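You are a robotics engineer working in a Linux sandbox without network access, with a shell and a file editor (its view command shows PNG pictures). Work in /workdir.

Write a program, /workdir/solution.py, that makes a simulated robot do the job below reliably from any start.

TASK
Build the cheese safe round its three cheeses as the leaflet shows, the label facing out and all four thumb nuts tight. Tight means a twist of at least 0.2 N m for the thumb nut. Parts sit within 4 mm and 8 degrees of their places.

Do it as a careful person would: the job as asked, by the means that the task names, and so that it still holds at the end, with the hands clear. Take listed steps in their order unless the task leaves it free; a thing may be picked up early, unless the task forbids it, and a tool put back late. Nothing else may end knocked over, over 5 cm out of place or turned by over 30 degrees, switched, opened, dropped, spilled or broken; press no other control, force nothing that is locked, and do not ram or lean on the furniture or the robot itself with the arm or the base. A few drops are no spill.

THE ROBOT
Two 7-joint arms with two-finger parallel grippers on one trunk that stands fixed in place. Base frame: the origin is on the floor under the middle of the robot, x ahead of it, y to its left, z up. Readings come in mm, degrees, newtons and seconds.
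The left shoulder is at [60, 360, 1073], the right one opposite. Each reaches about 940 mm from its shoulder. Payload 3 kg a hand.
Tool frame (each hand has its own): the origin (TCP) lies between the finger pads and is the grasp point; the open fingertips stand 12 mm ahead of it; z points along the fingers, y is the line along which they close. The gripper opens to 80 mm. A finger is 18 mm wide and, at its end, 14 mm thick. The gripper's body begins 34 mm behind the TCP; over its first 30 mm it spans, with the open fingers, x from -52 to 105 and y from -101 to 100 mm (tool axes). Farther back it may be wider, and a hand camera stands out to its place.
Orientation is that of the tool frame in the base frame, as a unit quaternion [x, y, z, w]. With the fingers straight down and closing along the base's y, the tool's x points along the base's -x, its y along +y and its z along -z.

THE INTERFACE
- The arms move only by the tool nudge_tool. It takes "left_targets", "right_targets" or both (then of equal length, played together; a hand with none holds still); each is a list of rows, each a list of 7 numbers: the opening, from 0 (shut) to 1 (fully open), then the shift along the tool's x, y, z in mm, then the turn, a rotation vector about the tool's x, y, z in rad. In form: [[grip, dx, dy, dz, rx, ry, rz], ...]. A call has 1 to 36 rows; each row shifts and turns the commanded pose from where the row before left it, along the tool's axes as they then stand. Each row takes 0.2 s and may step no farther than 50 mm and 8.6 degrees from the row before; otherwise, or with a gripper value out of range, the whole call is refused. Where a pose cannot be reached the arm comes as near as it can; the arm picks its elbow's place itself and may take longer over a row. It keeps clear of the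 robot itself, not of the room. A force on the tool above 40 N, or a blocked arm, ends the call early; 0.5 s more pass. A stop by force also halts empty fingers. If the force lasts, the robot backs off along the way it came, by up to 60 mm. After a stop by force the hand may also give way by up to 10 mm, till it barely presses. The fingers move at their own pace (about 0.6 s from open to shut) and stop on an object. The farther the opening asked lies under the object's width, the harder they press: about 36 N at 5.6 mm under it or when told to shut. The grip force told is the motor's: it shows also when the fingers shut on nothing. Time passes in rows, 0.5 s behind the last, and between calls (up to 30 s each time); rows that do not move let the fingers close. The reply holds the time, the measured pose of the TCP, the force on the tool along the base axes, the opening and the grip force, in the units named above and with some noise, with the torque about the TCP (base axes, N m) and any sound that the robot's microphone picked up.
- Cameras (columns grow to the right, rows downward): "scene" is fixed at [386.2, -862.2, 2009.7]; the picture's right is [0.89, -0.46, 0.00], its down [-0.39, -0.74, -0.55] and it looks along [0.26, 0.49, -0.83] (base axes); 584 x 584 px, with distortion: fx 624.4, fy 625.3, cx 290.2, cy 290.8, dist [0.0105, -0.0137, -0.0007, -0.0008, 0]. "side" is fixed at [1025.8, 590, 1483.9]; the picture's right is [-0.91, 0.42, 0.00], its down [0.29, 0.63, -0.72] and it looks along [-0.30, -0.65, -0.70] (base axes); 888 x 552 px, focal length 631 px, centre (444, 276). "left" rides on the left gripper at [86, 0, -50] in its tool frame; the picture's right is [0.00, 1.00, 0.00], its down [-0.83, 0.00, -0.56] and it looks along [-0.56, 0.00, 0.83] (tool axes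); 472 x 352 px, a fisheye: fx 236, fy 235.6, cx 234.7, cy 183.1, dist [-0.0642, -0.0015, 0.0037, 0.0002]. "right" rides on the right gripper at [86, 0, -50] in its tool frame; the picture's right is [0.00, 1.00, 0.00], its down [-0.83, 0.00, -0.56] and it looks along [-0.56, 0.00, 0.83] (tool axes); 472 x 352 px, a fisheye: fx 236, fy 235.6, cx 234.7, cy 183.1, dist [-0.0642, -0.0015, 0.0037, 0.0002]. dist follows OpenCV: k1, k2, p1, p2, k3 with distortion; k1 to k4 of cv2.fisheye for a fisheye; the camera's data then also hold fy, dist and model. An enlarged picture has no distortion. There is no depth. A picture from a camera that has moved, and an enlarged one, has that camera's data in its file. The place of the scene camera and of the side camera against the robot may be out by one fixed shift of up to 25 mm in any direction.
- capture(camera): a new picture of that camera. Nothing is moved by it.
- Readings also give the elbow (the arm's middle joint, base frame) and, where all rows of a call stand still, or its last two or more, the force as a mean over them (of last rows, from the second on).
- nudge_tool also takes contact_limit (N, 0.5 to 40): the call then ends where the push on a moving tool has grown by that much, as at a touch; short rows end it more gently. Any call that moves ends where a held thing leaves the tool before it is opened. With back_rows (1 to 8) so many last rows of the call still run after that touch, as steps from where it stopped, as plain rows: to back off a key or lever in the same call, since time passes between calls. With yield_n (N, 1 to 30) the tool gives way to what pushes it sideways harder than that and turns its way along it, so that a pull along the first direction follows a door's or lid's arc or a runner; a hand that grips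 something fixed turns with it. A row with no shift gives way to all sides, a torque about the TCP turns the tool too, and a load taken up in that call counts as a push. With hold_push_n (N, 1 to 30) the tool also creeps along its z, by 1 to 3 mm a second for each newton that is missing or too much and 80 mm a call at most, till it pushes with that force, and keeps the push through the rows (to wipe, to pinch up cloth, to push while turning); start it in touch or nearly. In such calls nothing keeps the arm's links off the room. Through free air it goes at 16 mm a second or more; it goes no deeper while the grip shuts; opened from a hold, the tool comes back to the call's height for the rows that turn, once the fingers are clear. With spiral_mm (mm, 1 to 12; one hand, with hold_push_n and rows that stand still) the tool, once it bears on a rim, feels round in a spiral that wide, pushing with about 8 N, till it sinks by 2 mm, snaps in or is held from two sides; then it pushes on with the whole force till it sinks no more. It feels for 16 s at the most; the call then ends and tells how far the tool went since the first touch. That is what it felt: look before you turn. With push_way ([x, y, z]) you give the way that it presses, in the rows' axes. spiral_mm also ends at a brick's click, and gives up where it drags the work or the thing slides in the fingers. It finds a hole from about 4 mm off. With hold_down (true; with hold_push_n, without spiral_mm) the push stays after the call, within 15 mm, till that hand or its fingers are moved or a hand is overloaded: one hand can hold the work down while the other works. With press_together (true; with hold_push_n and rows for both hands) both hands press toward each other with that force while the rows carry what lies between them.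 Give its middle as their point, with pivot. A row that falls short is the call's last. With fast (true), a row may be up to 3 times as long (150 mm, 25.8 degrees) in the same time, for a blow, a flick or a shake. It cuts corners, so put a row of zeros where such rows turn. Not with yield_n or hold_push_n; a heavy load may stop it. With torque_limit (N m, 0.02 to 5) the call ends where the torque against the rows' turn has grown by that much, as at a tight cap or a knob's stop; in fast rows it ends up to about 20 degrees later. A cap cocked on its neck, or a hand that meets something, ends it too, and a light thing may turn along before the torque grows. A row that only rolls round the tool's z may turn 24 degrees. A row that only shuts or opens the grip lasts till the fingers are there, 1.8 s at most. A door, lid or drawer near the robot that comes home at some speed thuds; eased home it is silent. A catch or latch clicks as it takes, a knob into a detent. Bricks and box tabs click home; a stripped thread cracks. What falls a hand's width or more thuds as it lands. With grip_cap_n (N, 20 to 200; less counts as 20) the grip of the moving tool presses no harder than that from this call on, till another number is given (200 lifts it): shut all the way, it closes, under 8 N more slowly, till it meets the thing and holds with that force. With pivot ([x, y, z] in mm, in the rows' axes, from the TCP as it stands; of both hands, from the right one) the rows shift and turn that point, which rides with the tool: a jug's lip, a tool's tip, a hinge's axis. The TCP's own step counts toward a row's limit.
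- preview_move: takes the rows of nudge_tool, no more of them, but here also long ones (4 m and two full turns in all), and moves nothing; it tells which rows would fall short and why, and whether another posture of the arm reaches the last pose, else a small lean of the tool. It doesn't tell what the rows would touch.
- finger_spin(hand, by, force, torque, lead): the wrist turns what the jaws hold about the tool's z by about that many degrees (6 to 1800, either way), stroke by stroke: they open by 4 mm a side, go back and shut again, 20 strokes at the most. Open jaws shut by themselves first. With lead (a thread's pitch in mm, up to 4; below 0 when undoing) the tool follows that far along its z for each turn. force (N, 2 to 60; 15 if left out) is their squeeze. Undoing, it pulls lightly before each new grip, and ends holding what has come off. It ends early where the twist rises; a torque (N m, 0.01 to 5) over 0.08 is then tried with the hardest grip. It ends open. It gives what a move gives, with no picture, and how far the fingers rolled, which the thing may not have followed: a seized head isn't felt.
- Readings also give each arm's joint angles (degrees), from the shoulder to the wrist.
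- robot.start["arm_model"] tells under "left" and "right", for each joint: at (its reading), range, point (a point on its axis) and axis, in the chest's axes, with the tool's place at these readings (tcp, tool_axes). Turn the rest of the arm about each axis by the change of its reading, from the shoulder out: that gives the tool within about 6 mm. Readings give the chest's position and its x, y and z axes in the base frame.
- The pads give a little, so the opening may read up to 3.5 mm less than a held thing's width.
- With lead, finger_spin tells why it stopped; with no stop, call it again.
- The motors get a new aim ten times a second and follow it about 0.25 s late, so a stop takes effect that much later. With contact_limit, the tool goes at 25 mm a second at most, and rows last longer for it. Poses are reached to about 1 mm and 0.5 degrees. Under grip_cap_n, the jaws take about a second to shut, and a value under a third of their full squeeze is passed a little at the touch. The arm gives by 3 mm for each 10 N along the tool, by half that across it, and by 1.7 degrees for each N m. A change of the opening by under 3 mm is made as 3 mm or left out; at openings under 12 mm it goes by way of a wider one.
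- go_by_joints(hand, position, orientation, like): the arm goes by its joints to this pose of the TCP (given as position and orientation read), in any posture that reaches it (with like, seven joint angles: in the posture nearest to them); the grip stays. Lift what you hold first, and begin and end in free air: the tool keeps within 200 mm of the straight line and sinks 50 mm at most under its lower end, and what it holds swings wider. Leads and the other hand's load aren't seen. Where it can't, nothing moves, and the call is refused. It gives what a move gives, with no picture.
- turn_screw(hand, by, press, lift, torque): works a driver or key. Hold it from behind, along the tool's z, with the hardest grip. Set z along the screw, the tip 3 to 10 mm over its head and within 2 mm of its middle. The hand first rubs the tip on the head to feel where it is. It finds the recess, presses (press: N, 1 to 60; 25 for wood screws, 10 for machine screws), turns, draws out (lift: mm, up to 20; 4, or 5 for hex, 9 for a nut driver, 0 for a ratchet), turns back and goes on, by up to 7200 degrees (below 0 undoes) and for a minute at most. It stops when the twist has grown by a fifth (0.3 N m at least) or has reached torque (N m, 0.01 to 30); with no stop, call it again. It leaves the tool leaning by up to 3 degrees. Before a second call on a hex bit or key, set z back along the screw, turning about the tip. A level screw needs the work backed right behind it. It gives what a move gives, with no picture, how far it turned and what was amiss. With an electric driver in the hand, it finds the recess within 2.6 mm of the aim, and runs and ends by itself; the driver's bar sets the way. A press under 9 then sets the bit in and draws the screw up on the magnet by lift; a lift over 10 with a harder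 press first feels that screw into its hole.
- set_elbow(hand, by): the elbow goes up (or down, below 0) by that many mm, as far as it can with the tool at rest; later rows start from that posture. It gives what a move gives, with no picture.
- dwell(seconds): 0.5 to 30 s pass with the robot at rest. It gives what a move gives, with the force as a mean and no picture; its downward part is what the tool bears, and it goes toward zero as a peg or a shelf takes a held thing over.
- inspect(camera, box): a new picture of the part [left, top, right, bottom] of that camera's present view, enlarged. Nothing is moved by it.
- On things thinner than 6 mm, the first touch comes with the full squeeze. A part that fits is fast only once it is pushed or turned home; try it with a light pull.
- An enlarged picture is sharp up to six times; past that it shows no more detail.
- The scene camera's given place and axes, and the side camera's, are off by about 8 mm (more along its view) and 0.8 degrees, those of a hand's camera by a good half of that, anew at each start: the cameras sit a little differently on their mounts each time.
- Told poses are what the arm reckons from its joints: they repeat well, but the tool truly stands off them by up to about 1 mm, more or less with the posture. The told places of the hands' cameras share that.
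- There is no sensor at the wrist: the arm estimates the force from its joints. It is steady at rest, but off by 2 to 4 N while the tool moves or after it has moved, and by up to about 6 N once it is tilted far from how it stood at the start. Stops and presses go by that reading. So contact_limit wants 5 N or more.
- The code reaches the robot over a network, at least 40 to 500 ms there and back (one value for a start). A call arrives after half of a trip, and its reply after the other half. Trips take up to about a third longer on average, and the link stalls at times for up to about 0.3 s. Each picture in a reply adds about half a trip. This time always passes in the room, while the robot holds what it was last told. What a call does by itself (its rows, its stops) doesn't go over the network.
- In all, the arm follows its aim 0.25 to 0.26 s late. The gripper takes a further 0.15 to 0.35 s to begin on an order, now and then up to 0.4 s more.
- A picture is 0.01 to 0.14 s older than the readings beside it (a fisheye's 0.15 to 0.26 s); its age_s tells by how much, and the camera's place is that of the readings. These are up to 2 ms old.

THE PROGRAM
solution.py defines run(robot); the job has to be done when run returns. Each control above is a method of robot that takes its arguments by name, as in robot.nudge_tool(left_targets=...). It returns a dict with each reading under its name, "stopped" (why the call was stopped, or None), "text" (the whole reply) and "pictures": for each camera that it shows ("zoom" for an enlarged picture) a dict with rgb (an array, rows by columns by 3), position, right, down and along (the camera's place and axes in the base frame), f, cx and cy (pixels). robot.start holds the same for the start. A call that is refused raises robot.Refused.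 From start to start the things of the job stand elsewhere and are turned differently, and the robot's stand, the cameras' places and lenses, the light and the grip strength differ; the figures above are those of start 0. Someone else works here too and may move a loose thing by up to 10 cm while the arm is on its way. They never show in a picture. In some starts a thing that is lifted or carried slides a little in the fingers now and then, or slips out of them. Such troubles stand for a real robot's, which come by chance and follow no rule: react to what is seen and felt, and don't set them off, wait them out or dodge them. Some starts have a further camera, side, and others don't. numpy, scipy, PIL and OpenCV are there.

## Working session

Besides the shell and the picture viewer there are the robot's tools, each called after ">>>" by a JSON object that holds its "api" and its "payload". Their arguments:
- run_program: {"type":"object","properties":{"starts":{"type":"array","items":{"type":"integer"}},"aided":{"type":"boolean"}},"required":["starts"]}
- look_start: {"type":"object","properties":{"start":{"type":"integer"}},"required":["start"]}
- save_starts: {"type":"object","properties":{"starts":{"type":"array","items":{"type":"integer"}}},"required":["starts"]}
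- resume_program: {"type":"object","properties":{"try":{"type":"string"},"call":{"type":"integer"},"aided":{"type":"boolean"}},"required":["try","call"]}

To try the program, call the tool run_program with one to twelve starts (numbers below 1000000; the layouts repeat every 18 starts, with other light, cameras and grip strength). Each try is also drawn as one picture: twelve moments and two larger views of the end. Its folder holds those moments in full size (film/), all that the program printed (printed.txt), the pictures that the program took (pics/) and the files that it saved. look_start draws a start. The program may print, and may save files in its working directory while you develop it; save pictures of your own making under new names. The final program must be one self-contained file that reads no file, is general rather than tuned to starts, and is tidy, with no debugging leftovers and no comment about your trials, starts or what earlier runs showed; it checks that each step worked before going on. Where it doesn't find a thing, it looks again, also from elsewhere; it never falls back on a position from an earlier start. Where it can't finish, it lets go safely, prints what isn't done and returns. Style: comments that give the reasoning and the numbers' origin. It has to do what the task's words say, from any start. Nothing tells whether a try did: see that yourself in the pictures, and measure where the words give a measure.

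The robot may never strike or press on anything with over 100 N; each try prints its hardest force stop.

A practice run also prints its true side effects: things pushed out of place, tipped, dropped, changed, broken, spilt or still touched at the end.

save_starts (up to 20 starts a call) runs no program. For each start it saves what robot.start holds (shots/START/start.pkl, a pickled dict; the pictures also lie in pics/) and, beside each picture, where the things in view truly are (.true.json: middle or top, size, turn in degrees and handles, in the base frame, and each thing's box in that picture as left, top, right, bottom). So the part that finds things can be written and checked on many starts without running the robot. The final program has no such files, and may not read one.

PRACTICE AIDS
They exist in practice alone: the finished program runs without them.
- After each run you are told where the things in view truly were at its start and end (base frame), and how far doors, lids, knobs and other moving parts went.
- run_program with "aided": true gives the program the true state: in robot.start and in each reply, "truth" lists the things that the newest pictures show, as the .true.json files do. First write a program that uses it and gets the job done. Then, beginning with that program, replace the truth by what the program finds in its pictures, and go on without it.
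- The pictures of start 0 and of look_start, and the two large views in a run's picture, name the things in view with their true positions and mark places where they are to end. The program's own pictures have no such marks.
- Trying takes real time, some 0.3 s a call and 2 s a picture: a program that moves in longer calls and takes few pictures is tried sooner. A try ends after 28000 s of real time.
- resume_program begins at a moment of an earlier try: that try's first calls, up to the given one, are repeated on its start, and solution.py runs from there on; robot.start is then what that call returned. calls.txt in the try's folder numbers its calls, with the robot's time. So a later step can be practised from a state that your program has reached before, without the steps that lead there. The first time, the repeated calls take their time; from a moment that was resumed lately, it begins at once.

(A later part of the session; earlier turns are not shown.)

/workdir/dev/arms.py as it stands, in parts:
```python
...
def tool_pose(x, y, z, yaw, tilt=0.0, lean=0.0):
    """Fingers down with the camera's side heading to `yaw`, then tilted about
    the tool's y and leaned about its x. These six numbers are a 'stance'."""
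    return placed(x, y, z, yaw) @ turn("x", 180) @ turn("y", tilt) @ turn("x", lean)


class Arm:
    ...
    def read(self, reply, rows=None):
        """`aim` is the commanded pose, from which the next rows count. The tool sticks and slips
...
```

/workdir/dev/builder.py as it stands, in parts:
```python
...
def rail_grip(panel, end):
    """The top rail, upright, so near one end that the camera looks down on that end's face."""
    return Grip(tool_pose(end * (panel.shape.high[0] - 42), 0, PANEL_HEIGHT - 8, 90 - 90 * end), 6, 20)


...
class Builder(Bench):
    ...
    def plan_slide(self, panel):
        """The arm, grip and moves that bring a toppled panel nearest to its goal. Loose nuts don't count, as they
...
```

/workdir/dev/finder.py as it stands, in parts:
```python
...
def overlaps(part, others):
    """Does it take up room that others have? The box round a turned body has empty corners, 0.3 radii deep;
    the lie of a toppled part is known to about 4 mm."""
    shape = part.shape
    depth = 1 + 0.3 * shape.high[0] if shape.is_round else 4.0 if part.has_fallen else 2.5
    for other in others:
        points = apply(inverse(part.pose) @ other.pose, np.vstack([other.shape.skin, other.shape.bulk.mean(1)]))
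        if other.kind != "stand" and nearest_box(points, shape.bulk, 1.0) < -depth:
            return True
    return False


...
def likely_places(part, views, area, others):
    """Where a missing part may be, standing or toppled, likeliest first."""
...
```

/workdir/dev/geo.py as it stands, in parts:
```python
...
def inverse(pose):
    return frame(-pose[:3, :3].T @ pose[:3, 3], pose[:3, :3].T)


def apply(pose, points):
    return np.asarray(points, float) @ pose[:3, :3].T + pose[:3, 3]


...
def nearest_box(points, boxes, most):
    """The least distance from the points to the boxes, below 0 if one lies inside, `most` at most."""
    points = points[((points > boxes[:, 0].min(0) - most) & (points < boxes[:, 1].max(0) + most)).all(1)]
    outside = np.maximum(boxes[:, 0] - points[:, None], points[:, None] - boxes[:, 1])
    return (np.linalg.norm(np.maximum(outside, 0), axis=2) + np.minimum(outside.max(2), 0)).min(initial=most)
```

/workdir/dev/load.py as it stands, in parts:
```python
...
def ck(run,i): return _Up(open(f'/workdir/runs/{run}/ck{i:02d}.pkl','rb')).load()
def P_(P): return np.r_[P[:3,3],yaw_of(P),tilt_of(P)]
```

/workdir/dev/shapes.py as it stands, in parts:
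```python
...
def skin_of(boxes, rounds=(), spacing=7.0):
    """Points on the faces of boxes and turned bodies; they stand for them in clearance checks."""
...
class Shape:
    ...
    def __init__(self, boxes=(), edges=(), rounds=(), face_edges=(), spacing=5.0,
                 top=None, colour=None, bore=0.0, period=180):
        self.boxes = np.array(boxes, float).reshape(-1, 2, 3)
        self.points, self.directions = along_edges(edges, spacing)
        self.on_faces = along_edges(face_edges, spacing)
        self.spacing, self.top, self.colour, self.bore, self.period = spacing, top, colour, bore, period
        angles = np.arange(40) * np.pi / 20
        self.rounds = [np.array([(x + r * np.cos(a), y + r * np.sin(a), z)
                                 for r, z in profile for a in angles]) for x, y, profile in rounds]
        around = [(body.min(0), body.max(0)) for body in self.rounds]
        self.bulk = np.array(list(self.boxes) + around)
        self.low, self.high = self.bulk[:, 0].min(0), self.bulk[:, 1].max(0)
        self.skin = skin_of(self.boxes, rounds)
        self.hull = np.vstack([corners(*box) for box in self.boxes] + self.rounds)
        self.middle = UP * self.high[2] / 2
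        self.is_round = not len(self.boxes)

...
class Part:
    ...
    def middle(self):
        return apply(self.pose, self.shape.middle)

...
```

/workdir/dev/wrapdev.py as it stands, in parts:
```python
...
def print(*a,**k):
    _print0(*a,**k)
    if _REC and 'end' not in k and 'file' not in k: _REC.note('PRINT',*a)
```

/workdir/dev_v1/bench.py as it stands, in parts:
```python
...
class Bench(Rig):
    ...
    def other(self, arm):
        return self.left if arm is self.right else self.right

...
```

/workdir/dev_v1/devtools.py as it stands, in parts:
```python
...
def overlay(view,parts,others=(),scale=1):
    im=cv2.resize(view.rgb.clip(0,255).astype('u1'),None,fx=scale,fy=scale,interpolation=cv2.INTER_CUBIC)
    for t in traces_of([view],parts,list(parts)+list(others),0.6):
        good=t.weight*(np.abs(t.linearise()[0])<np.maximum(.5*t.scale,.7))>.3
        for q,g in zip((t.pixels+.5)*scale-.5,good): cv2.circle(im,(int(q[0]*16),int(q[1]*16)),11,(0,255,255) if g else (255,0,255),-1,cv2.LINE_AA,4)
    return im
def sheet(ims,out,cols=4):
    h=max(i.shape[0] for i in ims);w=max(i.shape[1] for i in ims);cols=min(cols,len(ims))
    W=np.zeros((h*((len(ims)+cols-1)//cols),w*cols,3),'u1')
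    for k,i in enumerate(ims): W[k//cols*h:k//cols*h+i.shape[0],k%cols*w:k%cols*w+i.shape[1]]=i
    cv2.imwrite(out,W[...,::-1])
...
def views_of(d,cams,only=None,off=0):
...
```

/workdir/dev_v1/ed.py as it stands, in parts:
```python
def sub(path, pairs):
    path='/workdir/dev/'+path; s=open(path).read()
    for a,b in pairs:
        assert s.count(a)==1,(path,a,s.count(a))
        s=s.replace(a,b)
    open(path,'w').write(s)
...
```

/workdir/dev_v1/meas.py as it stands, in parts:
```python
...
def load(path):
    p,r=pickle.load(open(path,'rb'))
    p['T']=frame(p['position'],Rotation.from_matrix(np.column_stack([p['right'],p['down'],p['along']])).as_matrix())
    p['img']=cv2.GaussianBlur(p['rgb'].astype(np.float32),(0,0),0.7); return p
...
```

```bash
cd /workdir/dev; cat wrapdev.py fake.py ik.py build.py f1.py rs.py load.py devtools.py fakeall.sh fsum.sh lg
```

```text
import os as _os
np.set_printoptions(suppress=True,precision=2,linewidth=200)
_REC=None
def _e(a,b): return to_step(inverse(a)@b)*[1,1,1,57.3,57.3,57.3]
def _p(P): return np.r_[P[:3,3],yaw_of(P),tilt_of(P)]
def _overlay(view,parts,others):
    im=view.rgb.clip(0,255).astype('u1').copy()
    for t in traces_of([view],parts,others,0.6):
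        good=t.weight*(np.abs(t.linearise()[0])<np.maximum(.5*t.scale,.7))>.3
        for q,g in zip(t.pixels,good): cv2.circle(im,(int(q[0]*16),int(q[1]*16)),9,(0,255,255) if g else (255,0,255),-1,cv2.LINE_AA,4)
    return im
_fit0=fit
def fit(views,freedoms,others=(),*a,**k):
    before={p:p.pose for p in freedoms}
    r=_fit0(views,freedoms,others,*a,**k)
    if _REC and not _QUIET and 'widths' not in k and not (len(views)==1 and a==() and k.get('reach')==0):
        for p in freedoms: _REC.note('  fit',p.kind,p.hand or '','sup %.2f'%r[p],'d',_e(before[p],p.pose),'at',to_step(inverse(before[p]@inverse(before[p]))@p.pose@turn('x',180))*[1,1,1,57.3,57.3,57.3] if p.hand else _p(p.pose))
        if views and _REC.n>_SURVEYED[0]:
            ims=[cv2.resize(_overlay(v,list(freedoms),list(dict.fromkeys([*others,*freedoms]))),(472,472)) for v in views]
            _os.makedirs('ov',exist_ok=True); cv2.imwrite(f'ov/{_REC.n:04d}_{list(freedoms)[0].kind.split()[0]}.jpg',np.hstack(ims)[...,::-1],[1,88])
    return r
_SURVEYED=[0]; _QUIET=[]
_mo0=make_out
def make_out(guess,views,others):
    _QUIET.append(1)
    try: part,sup=_mo0(guess,views,others)
    finally: _QUIET.pop()
    close=views[0].lens.get('model')!='fisheye' if views else False
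    if _REC:
        _REC.note('  make_out','close' if close else 'wide',part.kind,'sup %.2f'%sup,'middle',part.middle,'yaw %.0f tilt %.0f'%(yaw_of(part.pose),tilt_of(part.pose)),'up',part.pose[2,:3])
        if close:
            ims=[cv2.resize(_overlay(v,[part],others),(472,472)) for v in views]
            _os.makedirs('ov',exist_ok=True); cv2.imwrite(f'ov/{_REC.n:04d}_found_{part.kind.split()[0]}.jpg',np.hstack(ims)[...,::-1],[1,88])
    return part,sup
_held0=fit_held
def fit_held(view,part,sigma,others):
    p0=part.pose; r=_held0(view,part,sigma,others)
    if _REC:
        _REC.note('  hold',part.kind,'sup %.2f'%r,'d(tool)',_e(np.eye(4),part.pose@inverse(p0)),'at',_e(np.eye(4),part.pose@turn('x',180)))
        _os.makedirs('ov',exist_ok=True); cv2.imwrite(f'ov/{_REC.n:04d}_hold_{part.kind.split()[0]}.jpg',cv2.resize(_overlay(view,[part],others),(472,472))[...,::-1],[1,88])
    return r
_mp0,_ms0,_ls0=EndFace.measured_pose,EndFace.moved_since,label_side
_ei0=EndFace.__init__
def _ei(s,view,panel): _ei0(s,view,panel); s.dev=view,panel
def _mp(s):
    r=_mp0(s); view,panel=s.dev
    _REC.note('  endface foot',s.foot(),None if r is None else _e(np.eye(4),r@inverse(s.pose)),'at',None if r is None else _e(np.eye(4),r@inverse(panel.pose@inverse(s.pose)@inverse(rail_grip(panel,np.sign(r[0,0])).pose))))
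    return r
def _ms(s,e):
    r=_ms0(s,e); _REC.note('  moved %.2f'%r); return r
EndFace.__init__,EndFace.measured_pose,EndFace.moved_since=_ei,_mp,_ms
def label_side(view,panel):
    r=_ls0(view,panel); pose=view.seen_pose(panel); side=np.sign(inverse(pose)[1,3])
    red=lambda xs: view.colours(to_pixels(view.lens,apply(pose,[(x,3*side,RAIL+z) for x in xs for z in(4,7,10)]))[None])[0,:,0].mean()
    _REC.note('  label',r,'seen side',side,'ratio %.2f'%(red(range(-24,25,3))/red((-46,-42,-38,38,42,46)))); return r
_play0=Rig.play
def _play(s,rows,**o):
    r=_play0(s,rows,**o)
    _REC.note('play',*[f'{a.name[0]}{len(q)} {a.stance(a.pose)} w{a.width} g{s.robot.last.get(a.name+"_grip_force")} F{a.force} M{np.array(s.robot.last[a.name+"_moment"])}' for a,q in rows.items()],o or '',s.robot.last.get('heard') or '')
    return r
Rig.play=_play
class _Pk(_pickle.Pickler):
    def persistent_id(s,o):
        if isinstance(o,Recorder): return 'robot'
        if isinstance(o,Shape):
            for k,v in SHAPES.items():
                if v is o: return 'shape:'+k
            for k,v in TOPPLED.items():
                if v is o: return 'topld:'+k
        if isinstance(o,type) and globals().get(o.__name__) is o: return 'class:'+o.__name__
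class _Up(_pickle.Unpickler):
    def persistent_load(s,i):
        return _REC if i=='robot' else SHAPES[i[6:]] if i[:6]=='shape:' else TOPPLED[i[6:]] if i[:6]=='topld:' else globals()[i[6:]]
def run(robot):
    global _REC
    robot=_REC=Recorder(robot); first=0
    if RESUME:
        import io,base64
        first,n0,blob=RESUME; b=_Up(io.BytesIO(base64.b64decode(blob))).load(); robot.n=n0
        if 'left_position' in robot.start:
            for a in b.arms: a.read(robot.start)
    else: b=Builder(robot)
    steps=b.steps(); import re
    S=int((re.findall(r'start(\d+)$',_os.getcwd())or[-1])[0]); skip=globals().get('SKIPS',{}).get(S,SKIP if not ONLY or S in ONLY else [])
    try:
        for i,(name,step) in enumerate(steps):
            if i<first or name in skip: continue
            if i>=STOP: break
            with open(f'ck{i:02d}.pkl','wb') as f: _Pk(f).dump(b); _pickle.dump(robot.n,f)
            robot.note('=====',i,name); t=robot.clock
            _SURVEYED[0]=10**9 if i==0 else 0
            b.carry_out(step)
            print(i,name,'%.0f'%(robot.clock-t),end='; ')
        with open(f'ck{i if i>=STOP else i+1:02d}.pkl','wb') as f: _Pk(f).dump(b); _pickle.dump(robot.n,f)
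        if EXTRA: EXTRA(b,S)
        if STOP>50: b.stand_down(); print('DONE %.0f'%robot.clock)
    except Exception as e:
        robot.note('EXC',_traceback.format_exc()); print('\nFAILED',name,repr(e))
        b.stand_down()
_print0=print
def print(*a,**k):
    _print0(*a,**k)
    if _REC and 'end' not in k and 'file' not in k: _REC.note('PRINT',*a)
#!/usr/bin/env python3
"""Kinematic smoke test of solution.py (dev build): blank pictures, fits pretend to succeed."""
import sys,os,pickle,copy,json,glob,time
import numpy as np
from scipy.spatial.transform import Rotation as R
S=int(sys.argv[1]); os.makedirs('/tmp/fake_start%d'%S,exist_ok=True); os.chdir('/tmp/fake_start%d'%S); S%=18
G={'__name__':'sol'}; 
import types; M=types.ModuleType('sol'); sys.modules['sol']=M; G=M.__dict__
exec(compile(open('/workdir/solution.py').read(),'solution.py','exec'),G)
exec(open('/workdir/dev/devtools.py').read(),G)
globals().update({k:v for k,v in G.items() if k not in('print','__name__')})
exec(open('/workdir/dev/ik.py').read())
class Fake:
    class Refused(Exception): pass
    def __init__(s):
        s.start=pickle.load(open(f'/workdir/shots/{S}/start.pkl','rb')); s.t=0
        s.P={h:frame(s.start[h+'_position'],R.from_quat(s.start[h+'_orientation']).as_matrix()) for h in('left','right')}
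        s.mount={h:inverse(s.P[h])@told_pose(s.start['pictures'][h]) for h in s.P}
        s.w={h:80. for h in s.P}; s.g={h:0 for h in s.P}; s.n=0; s.pics=0
        s.ik={h:IK(s.start['arm_model'][h]) for h in s.P}; s.q={h:s.ik[h].solve(np.radians(s.start[h+'_joint angles']),s.P[h])[0] for h in s.P}
    def rep(s,**k):
        r=dict(clock=s.t,stopped=None,text='',pictures={},truth=[dict(name=n,centre=[740,-100,750],yaw=s.n*40,foot_top_z=[740,760]) for n in ('thumb nut','grooved post','goat cheese','ashed cheese','washed cheese','short gauze panel','labelled gauze panel')])
        for h,P in s.P.items():
            r.update({h+'_position':list(P[:3,3]),h+'_orientation':list(R.from_matrix(P[:3,:3]).as_quat()),h+'_gripper_width':s.w[h],h+'_grip_force':s.g[h],h+'_contact_force':[0,0,0],h+'_moment':[0,0,.01*s.g[h]],h+'_joint angles':list(np.degrees(s.q[h]))})
        r.update(k); return r
    def nudge_tool(s,left_targets=None,right_targets=None,**o):
        for h,rows in(('left',left_targets),('right',right_targets)):
            if not rows: continue
            assert 1<=len(rows)<=36
            for r in rows:
                assert 0<=r[0]<=1 and np.linalg.norm(r[1:4])<=50 and np.degrees(np.linalg.norm(r[4:]))<=(24 if not any(r[1:6]) else 8.6),r
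                s.P[h]=s.P[h]@from_step(np.array(r[1:]))
                if any(r[1:]):
                    s.q[h],e=s.ik[h].solve(s.q[h],s.P[h]); q=np.degrees(s.q[h]); JS.append((h,*q))
                    if (e>2e-3 or q[5]<6) and s.n!=WARN[0]: WARN[0]=s.n; print('  !! joints',h,'miss' if e>2e-3 else 'wrist',q.round().astype(int).tolist(),getattr(B[0],h).stance(s.P[h]).round().astype(int).tolist(),getattr(getattr(B[0],h).held,'kind',''))
                if watch(h,s.P[h],r,o): s.w[h]=0; s.g[h]=0; return s.rep(stopped='the held thing left the tool')
            w=80*rows[-1][0]; s.w[h]=w; s.g[h]=0
            if WIDTH[h] is not None:
                if w<WIDTH[h]: s.w[h]=WIDTH[h]; s.g[h]=30
                elif 'nut' not in str(getattr(B[0],h).grip and getattr(B[0],h).grip.width==25 and 'nut'): WIDTH[h]=None
            a=getattr(B[0],h)
            if a.spare_reach(s.P[h][:3,3],s.P[h][:3,2])<0: print('  !! out of reach',h,a.stance(s.P[h]))
        s.t+=.2*len(left_targets or right_targets)+.8; s.n+=1
        return s.rep()
    def pic(s,h):
        p=dict(s.start['pictures'][h]); E=s.P[h]@s.mount[h]
        p.update(position=E[:3,3],right=E[:3,0],down=E[:3,1],along=E[:3,2]); s.t+=.5; s.pics+=1
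        return p
    def capture(s,camera): return s.rep(pictures={camera:s.pic(camera)})
    def inspect(s,camera,box): return s.rep(pictures={'zoom':s.pic(camera)})
    def go_by_joints(s,hand,position,orientation,like): s.P[hand]=frame(position,R.from_quat(orientation).as_matrix()); s.q[hand]=s.ik[hand].solve(np.radians(like),s.P[hand],it=99)[0]; return s.rep()
    def dwell(s,seconds): s.t+=seconds; return s.rep()
    def finger_spin(s,hand,by,**k):
        s.P[hand]=s.P[hand]@shift(z=k.get('lead',0)*by/360); s.t+=30; return s.rep(**{'fingers rolled':100})
JS=[]; WARN=[0]; STAT={}; RNG=np.random.default_rng(int(sys.argv[1])); A=dict(a.split('=') for a in sys.argv if '=' in a); FELL=set()
def fake_search(s,part):
    others=[p for p in s.in_room() if p is not part]; k=part.kind
    if part in FELL:
        FELL.discard(part)
        for i in range(500):
            shape=TOPPLED.get(k,SHAPES[k]); att=turn('x',RNG.choice([90,-90]) if k in TOPPLED else RNG.choice([180,90]) if k=='nut' else 103 if k=='ashed cheese' else RNG.choice([180,90]) if 'cheese' in k else 0)
            yaw=yaw_of(part.pose)+RNG.normal()*25 if k in PANELS else RNG.uniform(0,360)
            g=Part(k,placed(*(part.middle[:2]+RNG.normal(size=2)*(40+i)),TABLE,yaw)@shape.resting(att),shape=shape)
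            if g.middle[0]>590 and clearance(shift(0,0,3000),0,s.cloud([part]))>0 and nearest_box(apply(inverse(g.pose),s.cloud([part])),np.array([[g.shape.low,g.shape.high]]),9)>3: break
        part.pose,part.shape=g.pose,shape
    elif k not in PANELS:
        t=tilt_of(part.pose); up=part.pose[:3,2]
        if t<(11 if k=='post' else 45): part.shape=SHAPES[k]; att=np.eye(4)
        else: att=turn('z',np.degrees(np.arctan2(up[1],up[0])))@turn('y',90 if t<112 or k=='post' else 180)
        part.pose=shift(*part.middle[:2],ground_at(part.middle,others))@part.shape.resting(att)
    else: part.pose=shift(z=TABLE+3-part.middle[2])@part.pose
    print('\n  search',k,part.middle.round(),'yaw %.0f tilt %.0f'%(yaw_of(part.pose),tilt_of(part.pose)),'t',round(s.robot._r.t))
Bench.search=fake_search
def watch(h,P,r,o):
    b=B[0]; a=getattr(b,h)
    if not b.parts or np.linalg.norm(r[1:4])<6 or o: return
    if a.held and a.held.kind.split()[-1] in A.get('drop','').split(',') and WIDTH[h] and RNG.random()<float(A.get('p',.02)):
        WIDTH[h]=None; FELL.add(a.held); return True
    if a.held:
        low=apply(P@a.held.pose,a.held.shape.hull)[:,2].min()-TABLE; t=STAT.setdefault(a.held.kind.split()[-1],np.zeros(3)); t+=np.linalg.norm(r[1:4])*np.array([1,low>40,low>100])
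    if 'clear' in sys.argv and not(a.squeeze>2 and not a.held):
        c=clearance(P,a.width,b.cloud(),a.held); t=table_clearance(P,a.width,a.held)
        if min(c,t)<2.5: print('  !! close',h,a.held and a.held.kind,round(c,1),round(t,1),a.stance(P).round(),min(b.in_room(),key=lambda p:clearance(P,a.width,apply(p.pose,p.shape.skin),a.held)).kind)
    if a.spare_reach(P[:3,3],P[:3,2])<2 or abs(a.twist(P))>152: print('  !! reach/twist',h,a.stance(P).round(),a.twist(P))
if 'like' in A: G['ELBOW_LEFT']=eval(A['like'])
WIDTH={'left':None,'right':None}; B=[None]
_c0=Bench.close_on
def close_on(s,arm,part,grip): WIDTH[arm.name]=grip.width; return _c0(s,arm,part,grip)
Bench.close_on=close_on
f0=G['fit']
def fit_(views,freedoms,*a,**k):
    b={p:p.pose for p in freedoms}
    if 'real' in sys.argv: f0(views,freedoms,*a,**k)
    for p in b: p.pose=b[p]
    return {p:1. for p in b}
EndFace.measured_pose=lambda s:s.pose; EndFace.moved_since=lambda s,e:0; G['label_side']=lambda v,p:-1
G['fit']=fit_; G['fit_held']=lambda *a:1.
def survey(s):
    B[0]=s; s.parts=[p for p in truth_parts(S) if p.kind in SHAPES]
    for p in s.parts:
        if p.kind in('base','roof','rack') : p.pose=nearest_turn(p.pose,-90,180)
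        if 'cheese' in p.kind: goat=p; p.pose=placed(*p.place,-90)
    nuts=s.all_of('nut')
    while len(s.all_of('nut'))<4:
        q=np.r_[RNG.uniform((630,-20),(730,80)),TABLE]
        if np.linalg.norm((s.cloud()-q)[:,:2],axis=1).min()>RNG.uniform(25,50): s.parts.append(Part('nut',shift(*q)))
    ch=s.all_of(*CHEESES); d=ch[0].place-ch[1].place
    s.parts.append(Part('slate',placed(*np.mean([c.place[:2] for c in ch],0),TABLE,np.degrees(np.arctan2(d[1],d[0])))))
    s.parts+=[Part('stand',p.pose@shift(z=-8)) for p in s.all_of(*PANELS)]
    for a in s.arms: a.camera.table_tone=np.array([0,0,5.])
Builder.survey=survey
r=Fake(); t=time.time(); G['run'](r); print('\nsim',r.t,'moves',r.n,'pics',r.pics,'cpu',time.time()-t)
for h in('left','right'):
    J_=np.array([j[1:] for j in JS if j[0]==h]); print('RANGE',h,J_.min(0).round().astype(int).tolist(),J_.max(0).round().astype(int).tolist())
print({k:v.round().tolist() for k,v in STAT.items()})
print(''.join(l.split('PRINT')[0][-700:] for l in open('log.txt').read().split('EXC')[1:]))
import numpy as np, pickle
from scipy.spatial.transform import Rotation as _R
class IK:
    def __init__(s,m,chest=(0,0,1073)):
        s.q0=np.radians(m['at']); s.rng=np.radians(m['range']); s.p=np.array(m['point'])+chest; s.a=np.array(m['axis'],float); s.a/=np.linalg.norm(s.a,axis=1)[:,None]
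        s.T=np.eye(4); u,_,v=np.linalg.svd(np.array(m['tool_axes']).T); s.T[:3,:3]=u@v; s.T[:3,3]=np.array(m['tcp'])+chest
    def fk(s,q):
        M=np.eye(4); P=[];A=[]
        Rs=_R.from_rotvec(s.a*(q-s.q0)[:,None]).as_matrix()
        for i in range(7):
            P.append(M[:3,:3]@s.p[i]+M[:3,3]); A.append(M[:3,:3]@s.a[i])
            E=np.eye(4); E[:3,:3]=Rs[i]; E[:3,3]=s.p[i]-Rs[i]@s.p[i]; M=M@E
        T=M@s.T; A=np.array(A); P=np.array(P)
        return T,np.vstack([np.cross(A,T[:3,3]-P).T/1000,A.T]),P
    def solve(s,q,G,w=np.ones(7),k=0,qn=None,damp=1e-4,it=30):
        for i in range(it):
            T,J,_=s.fk(q); e=np.r_[(G[:3,3]-T[:3,3])/1000,_R.from_matrix(G[:3,:3]@T[:3,:3].T).as_rotvec()]
            if np.abs(e).max()<2e-4 and i: break
            Jw=J*w; Ji=w[:,None]*Jw.T@np.linalg.inv(Jw@Jw.T+damp*np.eye(6)); d=Ji@e
            if k and i==0: d=d+(np.eye(7)-Ji@J)@(k*(qn-q))
            d*=min(1,.3/max(np.abs(d).max(),1e-9)); q=np.clip(q+d,*s.rng.T)
        return q,np.abs(e).max()
#!/usr/bin/env python3
"""build.py [final] [stop=N] [resume=RUN:step] [skip=a,b] [extra=file]"""
import sys,pickle,base64,pickletools,io
D='/workdir/dev/'; A=dict((a.split('=',1)+[''])[:2] for a in sys.argv[1:])
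src=''.join(open(D+f+'.py').read() for f in 'geo shapes vision finder arms routes bench builder'.split())
if 'final' not in A:
    res='None'
    if 'resume' in A:
        run,i=A['resume'].split(':'); raw=open(f'/workdir/runs/{run}/ck{int(i):02d}.pkl','rb').read()
        f=io.BytesIO(raw)
        for op,_,_ in pickletools.genops(f): pass
        n=pickle.load(f); res=repr((int(i),n,base64.b64encode(raw).decode())); print('resume at call',n)
    src+=open(D+'rec.py').read()+open(D+'wrapdev.py').read()
    src+=f"RESUME={res}\nSTOP={A.get('stop',99)}\nSKIP={A.get('skip','').split(',')}\nONLY=[{A.get('only','')}]\nEXTRA=None\n"
    if 'extra' in A: src+=open(D+A['extra']).read()
open('/workdir/solution.py','w').write(src); compile(src,'solution.py','exec')
exec(open('/workdir/dev/load.py').read())
CASES=[('015_start0',21,'goat cheese',(72,74,76),(78,80),(767,-212)),('015_start0',21,'ashed cheese',(90,92,94),(96,98),(790,-127)),
('015_start5',21,'goat cheese',(77,79,81),(83,85),(782,-221)),
('015_start5',21,'nut',(117,119,121),(123,125),(733,-309)),('015_start5',21,'post',(149,151,153),(155,157),(759,-161)),('015_start5',21,'post',(180,182,184),(186,188),(740,-35)),
('015_start2',21,'labelled panel',(73,75,77),(79,),(759,-155)),('015_start2',21,'short panel',(107,109,111),(113,),(750,50)),
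('015_start4',21,'labelled panel',(71,73,75),(77,),(726,-87)),('015_start4',21,'short panel',(105,107,109),(111,),(739,21))]
def refresh(b):
    for p in b.parts: p.shape=SHAPES[p.kind]
ims=[]
for k,(run,i,kind,far,near,at) in enumerate(CASES):
    if len(sys.argv)>1 and str(k) not in sys.argv[1:]: continue
    b=ck(run,i); cams={a.name:a.camera for a in b.arms}
    V=views_of('/workdir/runs/'+run,cams,set(far+near)|{x-1 for x in far+near}); 
    F=[V[j] for j in far]; N=[V[j] for j in near]
    others=[p for p in b.parts if p.kind!=kind]; at=np.array(at,float)+(20,-15); t=time.time()
    lies=[(SHAPES[kind],np.eye(4))]
    if kind=='post' or 'panel' in kind: sh=TOPPLED[kind]; lies.append((sh,sh.resting(turn('x',90))))
    C=[(Part(kind,p,shape=sh),s,h) for sh,a in lies for h in (0,16) for p,s in candidates(F,sh,at-150,at+150,4,raised(a,h))]
    C.sort(key=lambda c:-c[1]); print('==',k,run,kind,at-(20,-15),'%.1fs'%(time.time()-t))
    for g,s,h in C[:2]:
        t=time.time(); p,sup=make_out(g,F,others,{ground_at(g.middle,others)})
        line='  %.3f h%d %s fallen=%d -> %s %s sup %.2f %.1fs'%(s,h,g.middle,g.has_fallen,p.middle,P_(p.pose)[3:],sup,time.time()-t)
        if np.linalg.norm(p.middle[:2]-at+(20,-15))<12:
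            p,sup=make_out(p,F+N if len(N)<2 else N,others,{ground_at(p.middle,others)}); line+=' near %s %s %.2f'%(p.middle,P_(p.pose)[3:],sup); last=overlay(N[0],[p],others)
        print(line)
    ims.append(cv2.resize(last,(350,350)))
sheet(ims,'/tmp/a.png',4)
# replay the survey on recorded runs and compare with the old checkpoint
exec(open('/workdir/dev/load.py').read())
import itertools
def records(d):
    with open(d+'/record.pkl','rb') as f:
        while True: yield pickle.load(f)
class Replay:
    class Refused(Exception): pass
    def __init__(s,d): s.it=records(d); s.start=decoded(next(s.it)[2])
    def __getattr__(s,name):
        def call(**kw):
            n,k,r=next(s.it); assert n==name,(n,name); return decoded(r)
        return call
for run in sys.argv[1:]:
    t=time.time(); b=Builder(Replay('/workdir/runs/'+run))
    try: b.survey()
    except Exception as e: print(run,'EXC',repr(e)); continue
    try: old=ck(run,1)
    except Exception as e: print(run,'no ck',len(b.parts)); continue
    worst=[]
    for p in b.parts:
        q=min(old.all_of(p.kind),key=lambda q:np.linalg.norm(q.place-p.place)); d=gap(p.pose,q.pose)
        if d[0]>1 or d[1]>1.5 and not p.shape.is_round: worst.append((p.kind,np.round(d,1)))
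    print(run,len(b.parts),'%.0fs'%(time.time()-t),worst)
# offline loader: exec all sources + devtools, and load checkpoints
import sys,pickle,io
D='/workdir/dev/'
for f in 'geo shapes vision finder arms routes bench builder devtools'.split(): exec(compile(open(D+f+'.py').read(),D+f+'.py','exec'))
class _Up(pickle.Unpickler):
    def persistent_load(s,i):
        return None if i=='robot' else TOPPLED[i[6:]] if i[:6]=='topld:' else SHAPES.get(i[6:],SHAPES['nut']) if i[:6]=='shape:' else globals()[i[6:]]
def ck(run,i): return _Up(open(f'/workdir/runs/{run}/ck{i:02d}.pkl','rb')).load()
def P_(P): return np.r_[P[:3,3],yaw_of(P),tilt_of(P)]
import pickle, json, glob, time
np.set_printoptions(suppress=True,precision=2,linewidth=160)
def load_view(path,cams):
    p,r=pickle.load(open(path,'rb'))
    h='left' if np.linalg.norm(p['position']-r['left_position'])<110 else 'right'
    return View(p,cams[h],frame(r[h+'_position'],Rotation.from_quat(r[h+'_orientation']).as_matrix()),r[h+'_gripper_width'])
KIND={'cheese safe base':'base','grooved post':'post','slatted rack':'rack','long gauze panel':'long panel','short gauze panel':'short panel','labelled gauze panel':'labelled panel','cheese safe roof':'roof','thumb nut':'nut'}
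def truth_parts(s):
    T={}
    for f in glob.glob(f'/workdir/shots/{s}/pics/*.true.json'):
        for t in json.load(open(f))['things']: T[(t['name'],tuple(t['centre']))]=t
    out=[]
    for t in T.values():
        k=KIND.get(t['name'],t['name']); P=placed(*t['centre'][:2],t['foot_top_z'][0],t['yaw'])
        if k=='labelled panel': P=P@shift(y=5.5)
        out.append(Part(k,P))
    return out
def overlay(view,parts,others=(),scale=1):
    im=cv2.resize(view.rgb.clip(0,255).astype('u1'),None,fx=scale,fy=scale,interpolation=cv2.INTER_CUBIC)
    for t in traces_of([view],parts,list(parts)+list(others),0.6):
        good=t.weight*(np.abs(t.linearise()[0])<np.maximum(.5*t.scale,.7))>.3
        for q,g in zip((t.pixels+.5)*scale-.5,good): cv2.circle(im,(int(q[0]*16),int(q[1]*16)),11,(0,255,255) if g else (255,0,255),-1,cv2.LINE_AA,4)
    return im
def sheet(ims,out,cols=4):
    h=max(i.shape[0] for i in ims);w=max(i.shape[1] for i in ims);cols=min(cols,len(ims))
    W=np.zeros((h*((len(ims)+cols-1)//cols),w*cols,3),'u1')
    for k,i in enumerate(ims): W[k//cols*h:k//cols*h+i.shape[0],k%cols*w:k%cols*w+i.shape[1]]=i
    cv2.imwrite(out,W[...,::-1])
def load_record(d):
    out=[]
    with open(d+'/record.pkl','rb') as f:
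        while True:
            try: n,kw,r=pickle.load(f)
            except Exception: break
            out.append((n,kw,r))
    return out
def decoded(r):
    r=dict(r); r['pictures']={c:{**{k:v for k,v in p.items() if k!='png'},'rgb':cv2.imdecode(p['png'],1)} for c,p in r['pictures'].items()}
    return r
def views_of(d,cams,only=None,off=0):
    V={}; last=None
    for i,(n,kw,r) in enumerate(load_record(d)):
        if isinstance(r,str): continue
        if 'left_position' in r: last=r
        if n in('capture','inspect') and (only is None or i+off in only):
            h=kw['camera']
            if h not in cams: continue
            p=list(decoded(r)['pictures'].values())[0]
            V[i+off]=View(p,cams[h],last[h+'_gripper_width'])
    return V
def errs(a,b): return to_step(inverse(a)@b)*[1,1,1,57.3,57.3,57.3]
#!/bin/bash
# fakeall.sh offset args...
o=$1; shift; cd /workdir/dev
for s in 0 1 2 3 4 5 6 7 8; do python3 fake.py $((s+o)) "$@" > /tmp/f$s.txt 2>&1; done & for s in 9 10 11 12 13 14 15 16 17; do python3 fake.py $((s+o)) "$@" > /tmp/f$s.txt 2>&1; done; wait
for s in $(seq 0 17); do echo "== $s" $(grep -oE "FAILED.{0,90}|sim [0-9]*|cpu [0-9]*" /tmp/f$s.txt | head -3) "|" $(grep -E "^  search" /tmp/f$s.txt | sed -E 's/  search //; s/panel//; s/ t [0-9]+//; s/\. / /g; s/ +/ /g' | head -${1:-5} | tr '\n' ';'); grep -oE "!! .*|Starting.*" /tmp/f$s.txt | grep -v "None.*base\|left the tool\|right roof 25" | sed 's/Starting the step again//' | cut -c1-100| head -${2:-3}; done
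#!/bin/bash
# lg RUN from to [width]
awk "/===== $2 /{p=1} /===== $3 /{p=0} p" /workdir/runs/$1/log.txt | grep '^\[' | sed 's/{.contact_limit.: \([0-9]*\).0}/CL\1/; s/stopped nudge_tool.*as was asked.*/STOP/; s/ M\[[^]]*\]//g; s/  */ /g' | cut -c1-${4:-150}
```

```bash
cd /workdir/dev; cat ed.py rec.py
python3 - <<'E'
exec(open('ed.py').read())
sub('shapes.py',[("""        self.hull = np.vstack(""","""        # Points 3 mm inside: two thin parts in one plane would hardly reach into each other's skin.
        cores = [(np.minimum(low + 3, high - 3), high - 3) for low, high in self.boxes]
        self.core = np.vstack([skin_of([box]) for box in cores] + [self.bulk.mean(1)])
        self.hull = np.vstack(""")])
sub('finder.py',[("""        points = apply(inverse(part.pose) @ other.pose, np.vstack([other.shape.skin, other.shape.bulk.mean(1)]))
        if other.kind != "stand" and nearest_box(points, shape.bulk, 1.0) < -depth:
            return True
""","""        for points, inset in (other.shape.skin, 0), (other.shape.core, 3):
            points = apply(inverse(part.pose) @ other.pose, points)
            if other.kind != "stand" and nearest_box(points, shape.bulk, 1.0) < inset - depth:
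                return True
""")])
E
ls ../runs | tail -30; python3 rs.py 016_start18 016_start20 016_start24 016_start25 014_start19 014_start21 014_start22 014_start23
```

```text
def sub(path, pairs):
    path='/workdir/dev/'+path; s=open(path).read()
    for a,b in pairs:
        assert s.count(a)==1,(path,a,s.count(a))
        s=s.replace(a,b)
    open(path,'w').write(s)
def cut(path,a,b,new):
    path='/workdir/dev/'+path; s=open(path).read(); i=s.index(a); j=s.index(b,i) if b else len(s)
    open(path,'w').write(s[:i]+new+s[j:])


# ---------------------------------------------------------------- dev wrapper
import pickle as _pickle, time as _time, traceback as _traceback
class Recorder:
    def __init__(s, robot):
        s._r=robot; s.start=robot.start; s.Refused=robot.Refused; s.n=0; s.clock=robot.start.get('clock',0)
        s.f=open('record.pkl','wb'); s.log=open('log.txt','w'); s._dump('start',{},robot.start)
    def _dump(s,name,kw,r):
        if isinstance(r,dict):
            r=dict(r); r['pictures']={c:{**{k:v for k,v in p.items() if k!='rgb'},'png':cv2.imencode('.png',p['rgb'])[1]} for c,p in r.get('pictures',{}).items()}
        _pickle.dump((name,kw,r),s.f); s.f.flush()
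    def note(s,*a):
        print(f'[{s.n} {s.clock:.0f}]',*a,file=s.log); s.log.flush()
    def __getattr__(s,name):
        def call(**kw):
            try: r=getattr(s._r,name)(**kw)
            except s.Refused as e:
                s.n+=1; s._dump(name,kw,str(e)); s.note('REFUSED',name,e); raise
            s.n+=1; s.clock=r.get('clock',s.clock); s._dump(name,kw,r); s.last=r
            if r.get('stopped'): s.note('stopped',name,r['stopped'][:110])
            return r
        return call
011_start3
011_start5
012_start0
012_start1
012_start11
012_start2
012_start3
012_start5
013_start0
013_start1
013_start2
013_start3
013_start4
013_start5
014_start18
014_start19
014_start20
014_start21
014_start22
014_start23
015_start0
015_start2
015_start21
015_start23
015_start4
015_start5
016_start18
016_start20
016_start24
016_start25
016_start18 23 14s []
016_start20 23 16s []
016_start24 23 15s []
016_start25 23 14s []
014_start19 23 16s []
014_start21 23 15s []
014_start22 23 16s []
014_start23 23 14s []
```

```bash
cd /workdir/dev; ./lg 016_start18 14 16 170 | head -80
```

```text
[628 1146] ===== 14 short panel
[629 1150] play l2 [ 640.2 470.5 1020.1 180.23 -0.12 -0.34] w30.4 g0.0 F[ 0.3 0.6 -1.2] r13 [ 629.7 -539.5 1020.4 180.12 -0.23 0.23] w19.3 g0.0 F[-0.2 -0.2 0.9] 
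[631 1156] play l10 [800.3 170. 900.7 188.96 -35.11 0.19] w19.3 g0.0 F[0.1 1.1 0.3] 
[632 1156] fit short panel sup 0.90 d [ 3.09 0.64 0.32 0.02 -0.04 0.56] at [881.9 184.26 748.29 9.39 0.05]
[633 1157] play l1 [813.4 172.9 888.8 189.46 -35.04 0.22] w19.3 g0.0 F[-0.6 0. 0.8] 
[634 1159] play l7 [829.2 176.2 863.3 189.4 -35.01 0.08] w19.3 g0.0 F[-1. 1.6 0.1] CL7 
[635 1160] play l1 [829.1 176. 863.4 189.4 -35.01 0.08] w6.4 g40.8 F[-0.7 1.5 0.1] 
[636 1162] play l8 [829. 175.4 894.7 189.4 -34.9 0.07] w5.5 g39.8 F[-0.4 1.3 -2.1] CL10 
[637 1169] play l28 [ 720.2 -105.7 864.2 89.97 -34.8 -0.09] w5.5 g40.2 F[ 0.3 0.4 -0.9] 
[638 1171] play r8 [ 695.4 -244.9 938.9 205.07 -0.14 -0.09] w19.3 g0.1 F[-0.3 -0.7 -0.1] 
[640 1174] play r10 [ 720.2 -178.7 909.2 269.84 -0.24 -0.08] w19.3 g0.1 F[ 0.1 -0.3 1.1] 
[641 1174] fit short panel sup 0.82 d [-3.52 0.56 -9.46 0.1 0.12 0.24] at [ 720.95 -155.16 739.44 -89.74 0.34]
[642 1176] play r1 [ 720. -175.7 879.6 270.41 -0.49 0.16] w19.3 g0.0 F[-1.2 0.1 0.1] 
[643 1178] play r7 [ 721.3 -175.5 854.4 270.41 -0.49 0.16] w19.3 g0.0 F[-0.1 0.6 1.3] CL7 
[644 1179] play r1 [ 720.7 -175.7 854.4 270.41 -0.48 0.33] w6.4 g40.0 F[-1.8 0.5 1.7] 
[645 1180] play l1 [ 720.1 -106.1 864.2 90.13 -34.72 -0.13] w18.6 g0.1 F[ 0.3 -1.6 -1.3] 
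[646 1181] play l3 [719.8 -80.2 900.6 90.13 -34.72 -0.13] w18.6 g0.0 F[ 0.3 -1.5 -1.5] 
[647 1185] stopped nudge_tool stopped in row 15 (right hand): the held thing left the tool; the commanded pose is now the measured one
[647 1185] play r20 [ 657.4 -301.6 939.4 184.59 -0.11 0.12] w0.0 g27.7 F[ 0.9 -0.7 -0.2] l14 [ 641.8 469.9 1020.1 179.77 0.23 -0.23] w18.6 g0.1 F[ 0.1 -0.9 -0.5] 
[647 1185] PRINT Starting the step again: stopped in row 15 (right hand): the held thing left the tool; the commanded pose is now the measured one.
[648 1186] play l2 [ 641.7 470.3 1020.1 179.77 0.23 -0.23] w18.6 g0.2 F[ 0.6 -0.1 -0.1] r2 [ 657.6 -301.2 939.9 184.7 -0.11 0.12] w0.0 g28.1 F[ 1. -0.3 0.4] 
[649 1187] play r1 [ 657.5 -301.2 939.9 184.7 -0.11 0.12] w19.1 g0.1 F[ 1. -0.4 0.3] 
[650 1188] play r3 [ 657.1 -301.2 984.8 184.7 -0.11 0.12] w19.1 g0.0 F[-0.2 -1.1 0.4] 
[651 1191] play r8 [ 644.6 -261.6 1009.4 130.35 0.06 0.15] w80.0 g0.1 F[-1.1 0.2 0. ] 
[653 1194] play r14 [ 645.8 -338.5 1009.4 230.57 0.1 -0.05] w80.0 g0.1 F[-0.3 -0.2 -0.1] 
[655 1198] play r14 [ 721. -324.8 1009.8 330.82 0.14 -0.08] w80.0 g0.1 F[-0.8 -1.2 -0.3] 
[656 1198] make_out wide short panel sup 0.42 middle [ 761.84 -421.71 801.87] yaw 90 tilt 0 up [-0. 0. 1.]
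[657 1206] play r5 [ 799.8 -454. 930.7 320.01 -0.01 0.36] w80.0 g0.2 F[ 0.2 -0.2 0.4] 
[659 1209] play r14 [ 723.8 -453.4 932.8 219.73 -0.22 0.08] w80.0 g0.1 F[0.7 0.8 0.1] 
[661 1213] play r14 [ 736.9 -378.2 932.4 119.84 0.1 0.06] w80.0 g0.2 F[-0.8 -0.7 0.4] 
[662 1213] make_out close short panel sup 0.59 middle [ 744.88 -427.73 821.87] yaw 90 tilt 0 up [-0. -0. 1.]
[663 1222] play l2 [ 640.7 469.7 1019.5 179.77 0.23 -0.23] w18.6 g0.0 F[ 0.3 1. -0.9] r9 [ 629.9 -540.3 1021.5 180.34 -0. 0. ] w80.0 g0.0 F[ 0.6 -0.4 0.5] 
[665 1227] play r13 [ 744.7 -448.5 919.8 269.6 0.32 0. ] w18.9 g0.1 F[0.8 0.3 0.7] l2 [ 640.7 469.9 1019.9 180. -0. 0.11] w18.6 g0.0 F[-1.1 -0.1 -0.7] 
[666 1227] fit short panel sup 0.80 d [20.49 0.03 -0.01 0. 0. -0.13] at [ 745.05 -448.25 760.36 -90.14 0. ]
[667 1229] play r2 [ 745. -468.7 919.8 270. -0.24 0.08] w18.9 g0.1 F[ 0.5 -0.1 -0.3] 
[668 1229] fit short panel sup 0.81 d [17.96 0.29 -0.01 0. 0. 0.1 ] at [ 745.3 -466.21 760.35 -90.05 0. ]
[669 1230] play r2 [ 745. -486. 920.4 270. -0.16 0.16] w18.9 g0.0 F[-0.1 -0.5 -0.5] 
[670 1230] fit short panel sup 0.89 d [ 2.18 -0.44 -0. 0. -0. -0.01] at [ 744.85 -468.39 760.35 -90.06 0. ]
[671 1231] play r1 [ 744.7 -488.3 901.1 270. 0.24 -0.41] w18.9 g0.1 F[-0.9 -0.4 0.2] 
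[672 1233] play r7 [ 744.3 -488.4 875.1 270. -0.08 0.08] w18.9 g0.0 F[ 0.7 -0.9 0. ] CL7 
[673 1234] play r1 [ 744.3 -488.3 875.3 270. -0.08 0.08] w6.4 g40.0 F[ 0.7 -0.8 0.1] 
[674 1242] play r33 [ 745. -488.6 1035.5 270. -0.08 0.08] w6.4 g39.9 F[ 0.4 -1.7 -0.9] CL10 
[675 1245] play r16 [ 653.8 -308.5 1035.3 180.11 0. 0.11] w6.4 g40.6 F[-0.1 -0.4 -0.7] 
[676 1245] fit short panel right sup 0.73 d [ 0. 0.34 0. 0.31 -0. -0.03] at [-19.74 -0.34 114.98 0.31 0.08 0.03]
[676 1245] endface foot 12.499999999999966 [ 0. 0. -6. 0. 3.83 0. ] at [ 0.09 0.3 -6.06 0.31 3.91 0.02]
[677 1245] fit base sup 0.81 d [-0.56 0.07 0.47 -0.15 -0.03 -0.02] at [ 673.27 -448.64 740.47 -89.85 0.16]
[678 1245] fit post top sup 0.99 d [-0.67 1.15 -0.11 -0. -0. 0.01] at [ 604.16 -353.15 884.36 -89.83 0. ]
[679 1245] fit post top sup 1.00 d [-0.15 -0.03 -0.05 -0. 0.01 3.47] at [ 743.17 -353.43 884.43 -176.38 0.01]
[680 1248] play r5 [ 647.6 -353.9 1005.3 179.09 -9.52 0.15] w6.4 g40.0 F[-4.8 -1.4 9. ] 
[681 1250] play r7 [ 647.4 -353.9 996.9 179.09 -9.53 0.15] w6.4 g40.1 F[-4.9 -0.9 8.6] CL6 
[682 1250] moved 3.00
[683 1253] play r11 [ 646.9 -353.5 1041.4 179.08 -8.49 0.05] w6.4 g39.8 F[-0.4 -0.7 0.1] CL12 
[684 1254] play r3 [ 653.4 -309.1 1029.3 179.89 -4.01 0.11] w6.4 g40.3 F[-1.9 -1.6 -0.4] 
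[685 1254] fit short panel right sup 0.57 d [ 0.01 1.61 0.01 0.9 -0. -0.63] at [-12.02 -1.05 110.03 0.8 3.91 0.33]
[685 1254] endface foot 16.74999999999995 [ 0. 0. 13.2 0. -9.51 0. ] at [ 1.09 0.66 7.25 0.77 -5.6 0.4 ]
[686 1254] fit base sup 0.82 d [ 0.32 -0.01 0.38 0.01 -0.03 -0.01] at [ 673.26 -448.96 740.38 -89.86 0.04]
[687 1254] fit post top sup 0.99 d [-0.86 1.17 -0.1 -0. -0. -0. ] at [ 604.19 -353.27 884.29 -89.86 0. ]
[688 1254] fit post top sup 1.00 d [-0.09 -0.16 -0.09 -0. 0.01 3.13] at [ 743.12 -353.63 884.29 -176.73 0.01]
[689 1257] play r5 [ 647.7 -353.8 1014.4 180.12 1.26 -0.35] w6.4 g39.9 F[-1.2 -1.2 -0.4] 
[690 1259] STOP
[690 1259] play r7 [ 647.5 -353.8 1012.2 180.12 0.8 -0.23] w6.4 g39.8 F[-1.1 -1.1 0.2] CL6 
[691 1262] play r11 [ 647.1 -353.7 1062.4 180.12 0.8 -0.23] w6.4 g40.4 F[-0.2 -0.1 -1. ] CL12 
[692 1263] play r3 [ 654.7 -309.4 1042.8 180.84 5.84 -0.73] w6.4 g39.9 F[ 0.1 -0.3 0.7] 
[693 1263] fit short panel right sup 0.74 d [ 0. -0.46 0. -0.3 -0. 0.22] at [-30.04 -0.39 119.74 0.17 -5.6 0.28]
[693 1263] endface foot 16.74999999999995 [ 0. 0. 0.4 -0. -0.05 0. ] at [ 1.08 0.08 7.64 0.17 -5.65 0.28]
[694 1263] fit base sup 0.85 d [-0.37 0.19 0.24 -0.12 -0.06 -0.03] at [ 673.45 -448.59 740.24 -89.9 0.13]
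[695 1263] fit post top sup 0.99 d [-0.7 1.06 -0.1 -0. -0. -0.09] at [ 604.33 -353.01 884.14 -89.99 0. ]
[696 1263] fit post top sup 1.00 d [-0.02 -0.03 -0.04 -0. 0.01 3.2 ] at [ 743.3 -353.43 884.2 -176.69 0.01]
[697 1266] play r5 [ 647.3 -352.4 1013.9 179.09 1.15 -0.33] w6.4 g39.6 F[ 1.1 -0.8 -0.2] 
[698 1267] STOP
[698 1267] play r7 [ 647.6 -351.9 1012.1 179.2 0.69 0.35] w6.4 g40.4 F[ 0.5 -1. 1.3] CL6 
[699 1270] play r11 [ 647.3 -352. 1062. 179.2 1.15 0.12] w6.4 g40.2 F[-0.4 -1.5 0.3] CL12 
[700 1271] play r3 [ 655.3 -309.5 1043.3 180.13 5.84 -0.24] w6.4 g39.8 F[-0.4 0.3 0.3] 
[701 1271] fit short panel right sup 0.70 d [ 0. -0.04 -0. -0.02 -0. 0.03] at [-30.14 0. 120.11 -0.06 -5.65 0.07]
[701 1271] endface foot 16.74999999999995 [ 0. 0. 0. 0. -0. 0.] at [ 1.08 -0.08 7.64 -0.06 -5.65 0.07]
[702 1271] fit base sup 0.79 d [ 0.24 0.21 0.48 -0.09 -0.04 0.07] at [ 673.66 -448.83 740.48 -89.82 0.1 ]
[703 1271] fit post top sup 0.99 d [-0.86 1.11 -0.12 -0. -0. -0.25] at [ 604.47 -353.18 884.35 -90.07 0. ]
[704 1271] fit post top sup 1.00 d [-0.23 -0.1 -0.02 -0.01 0.02 3.11] at [ 743.59 -353.51 884.45 -176.71 0.02]
[705 1274] play r5 [ 647.6 -353.7 1014.1 180.23 1.15 0.34] w6.4 g39.5 F[ 0.2 -0.9 -0.3] 
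[706 1276] STOP
```

```bash
cd /workdir/dev; cat > f2.py <<'E'
exec(open('/workdir/dev/load.py').read())
b=ck('016_start18',14); cams={a.name:a.camera for a in b.arms}
V=views_of('/workdir/runs/016_start18',cams,{652,654,656,651,653,655})
views=[V[j] for j in sorted(V)]; print(sorted(V))
part=[p for p in b.parts if p.kind=='short panel' and p.seat is None][0]
part.pose=tool_pose(657.6,-301.2,939.9,184.7)@inverse(rail_grip(part,1).pose)
others=[p for p in b.parts if p is not part]
_m=make_out
def make_out(g,v,o):
    t=time.time(); p,s=_m(g,v,o); print('  mo',g.middle,g.has_fallen,'->',p.middle,P_(p.pose)[3:],'%.2f'%s,'%.1fs'%(time.time()-t)); return p,s
G=list(islice(likely_places(part,views,(part.middle[:2]-170,part.middle[:2]+170),others),3))
sheet([overlay(v,G[:1],others,1.5) for v in views],'/tmp/a.png',3)
part.pose,part.shape=G[0].pose,G[0].shape
t=time.time(); arm,grip,moves=b.plan_slide(part); print(arm.name,len(moves),P_(moves[-1]@part.pose),time.time()-t)
E
python3 f2.py
```

```text
[652, 654, 656]
  mo [ 745.53 -425.56  817.5 ] False -> [ 731.97 -426.93  945.15] [90.18  0.06] 0.40 3.6s
  mo [ 705.53 -293.56  801.5 ] False -> [ 703.79 -294.25  807.12] [7.35 8.99] 0.31 1.7s
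  mo [ 761.53 -413.56  881.5 ] False -> [ 749.77 -428.01  945.82] [89.97  0.08] 0.37 3.6s
  mo [ 761.53 -437.56  801.5 ] False -> [ 749.87 -430.11  945.79] [90.05  0.03] 0.37 3.6s
  mo [ 677.53 -299.56  886.4 ] False -> [ 698.11 -294.84  808.38] [-173.68    6.66] 0.56 2.4s
  mo [ 691.53 -423.56  881.5 ] False -> [ 673.78 -431.1   967.65] [93.02  0.01] 0.42 4.3s
  mo [ 833.53 -459.56  817.5 ] False -> [ 823.99 -445.27  945.65] [89.25  0.03] 0.31 2.0s
  mo [ 717.53 -327.56  881.5 ] False -> [ 706.84 -322.71  967.38] [-7.99  0.02] 0.24 2.5s
  mo [ 835.53 -447.56  881.5 ] False -> [ 834.6  -463.72  967.47] [20.48  0.01] 0.25 2.3s
  mo [ 745.53 -367.56  817.5 ] False -> [ 731.56 -378.36  945.65] [90.79  0.06] 0.35 4.6s
  mo [ 651.53 -443.56  881.5 ] False -> [ 661.17 -428.14  967.69] [88.51  0.04] 0.46 4.7sTraceback (most recent call last):
  File "/workdir/dev/f2.py", line 14, in <module>
    t=time.time(); arm,grip,moves=b.plan_slide(part); print(arm.name,len(moves),P_(moves[-1]@part.pose),time.time()-t)
                                  ~~~~~~~~~~~~^^^^^^
  File "/workdir/dev/builder.py", line 561, in plan_slide
    raise Failure(f"the {panel.kind} can be neither taken nor slid where it is")
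Failure: the short panel can be neither taken nor slid where it is
```

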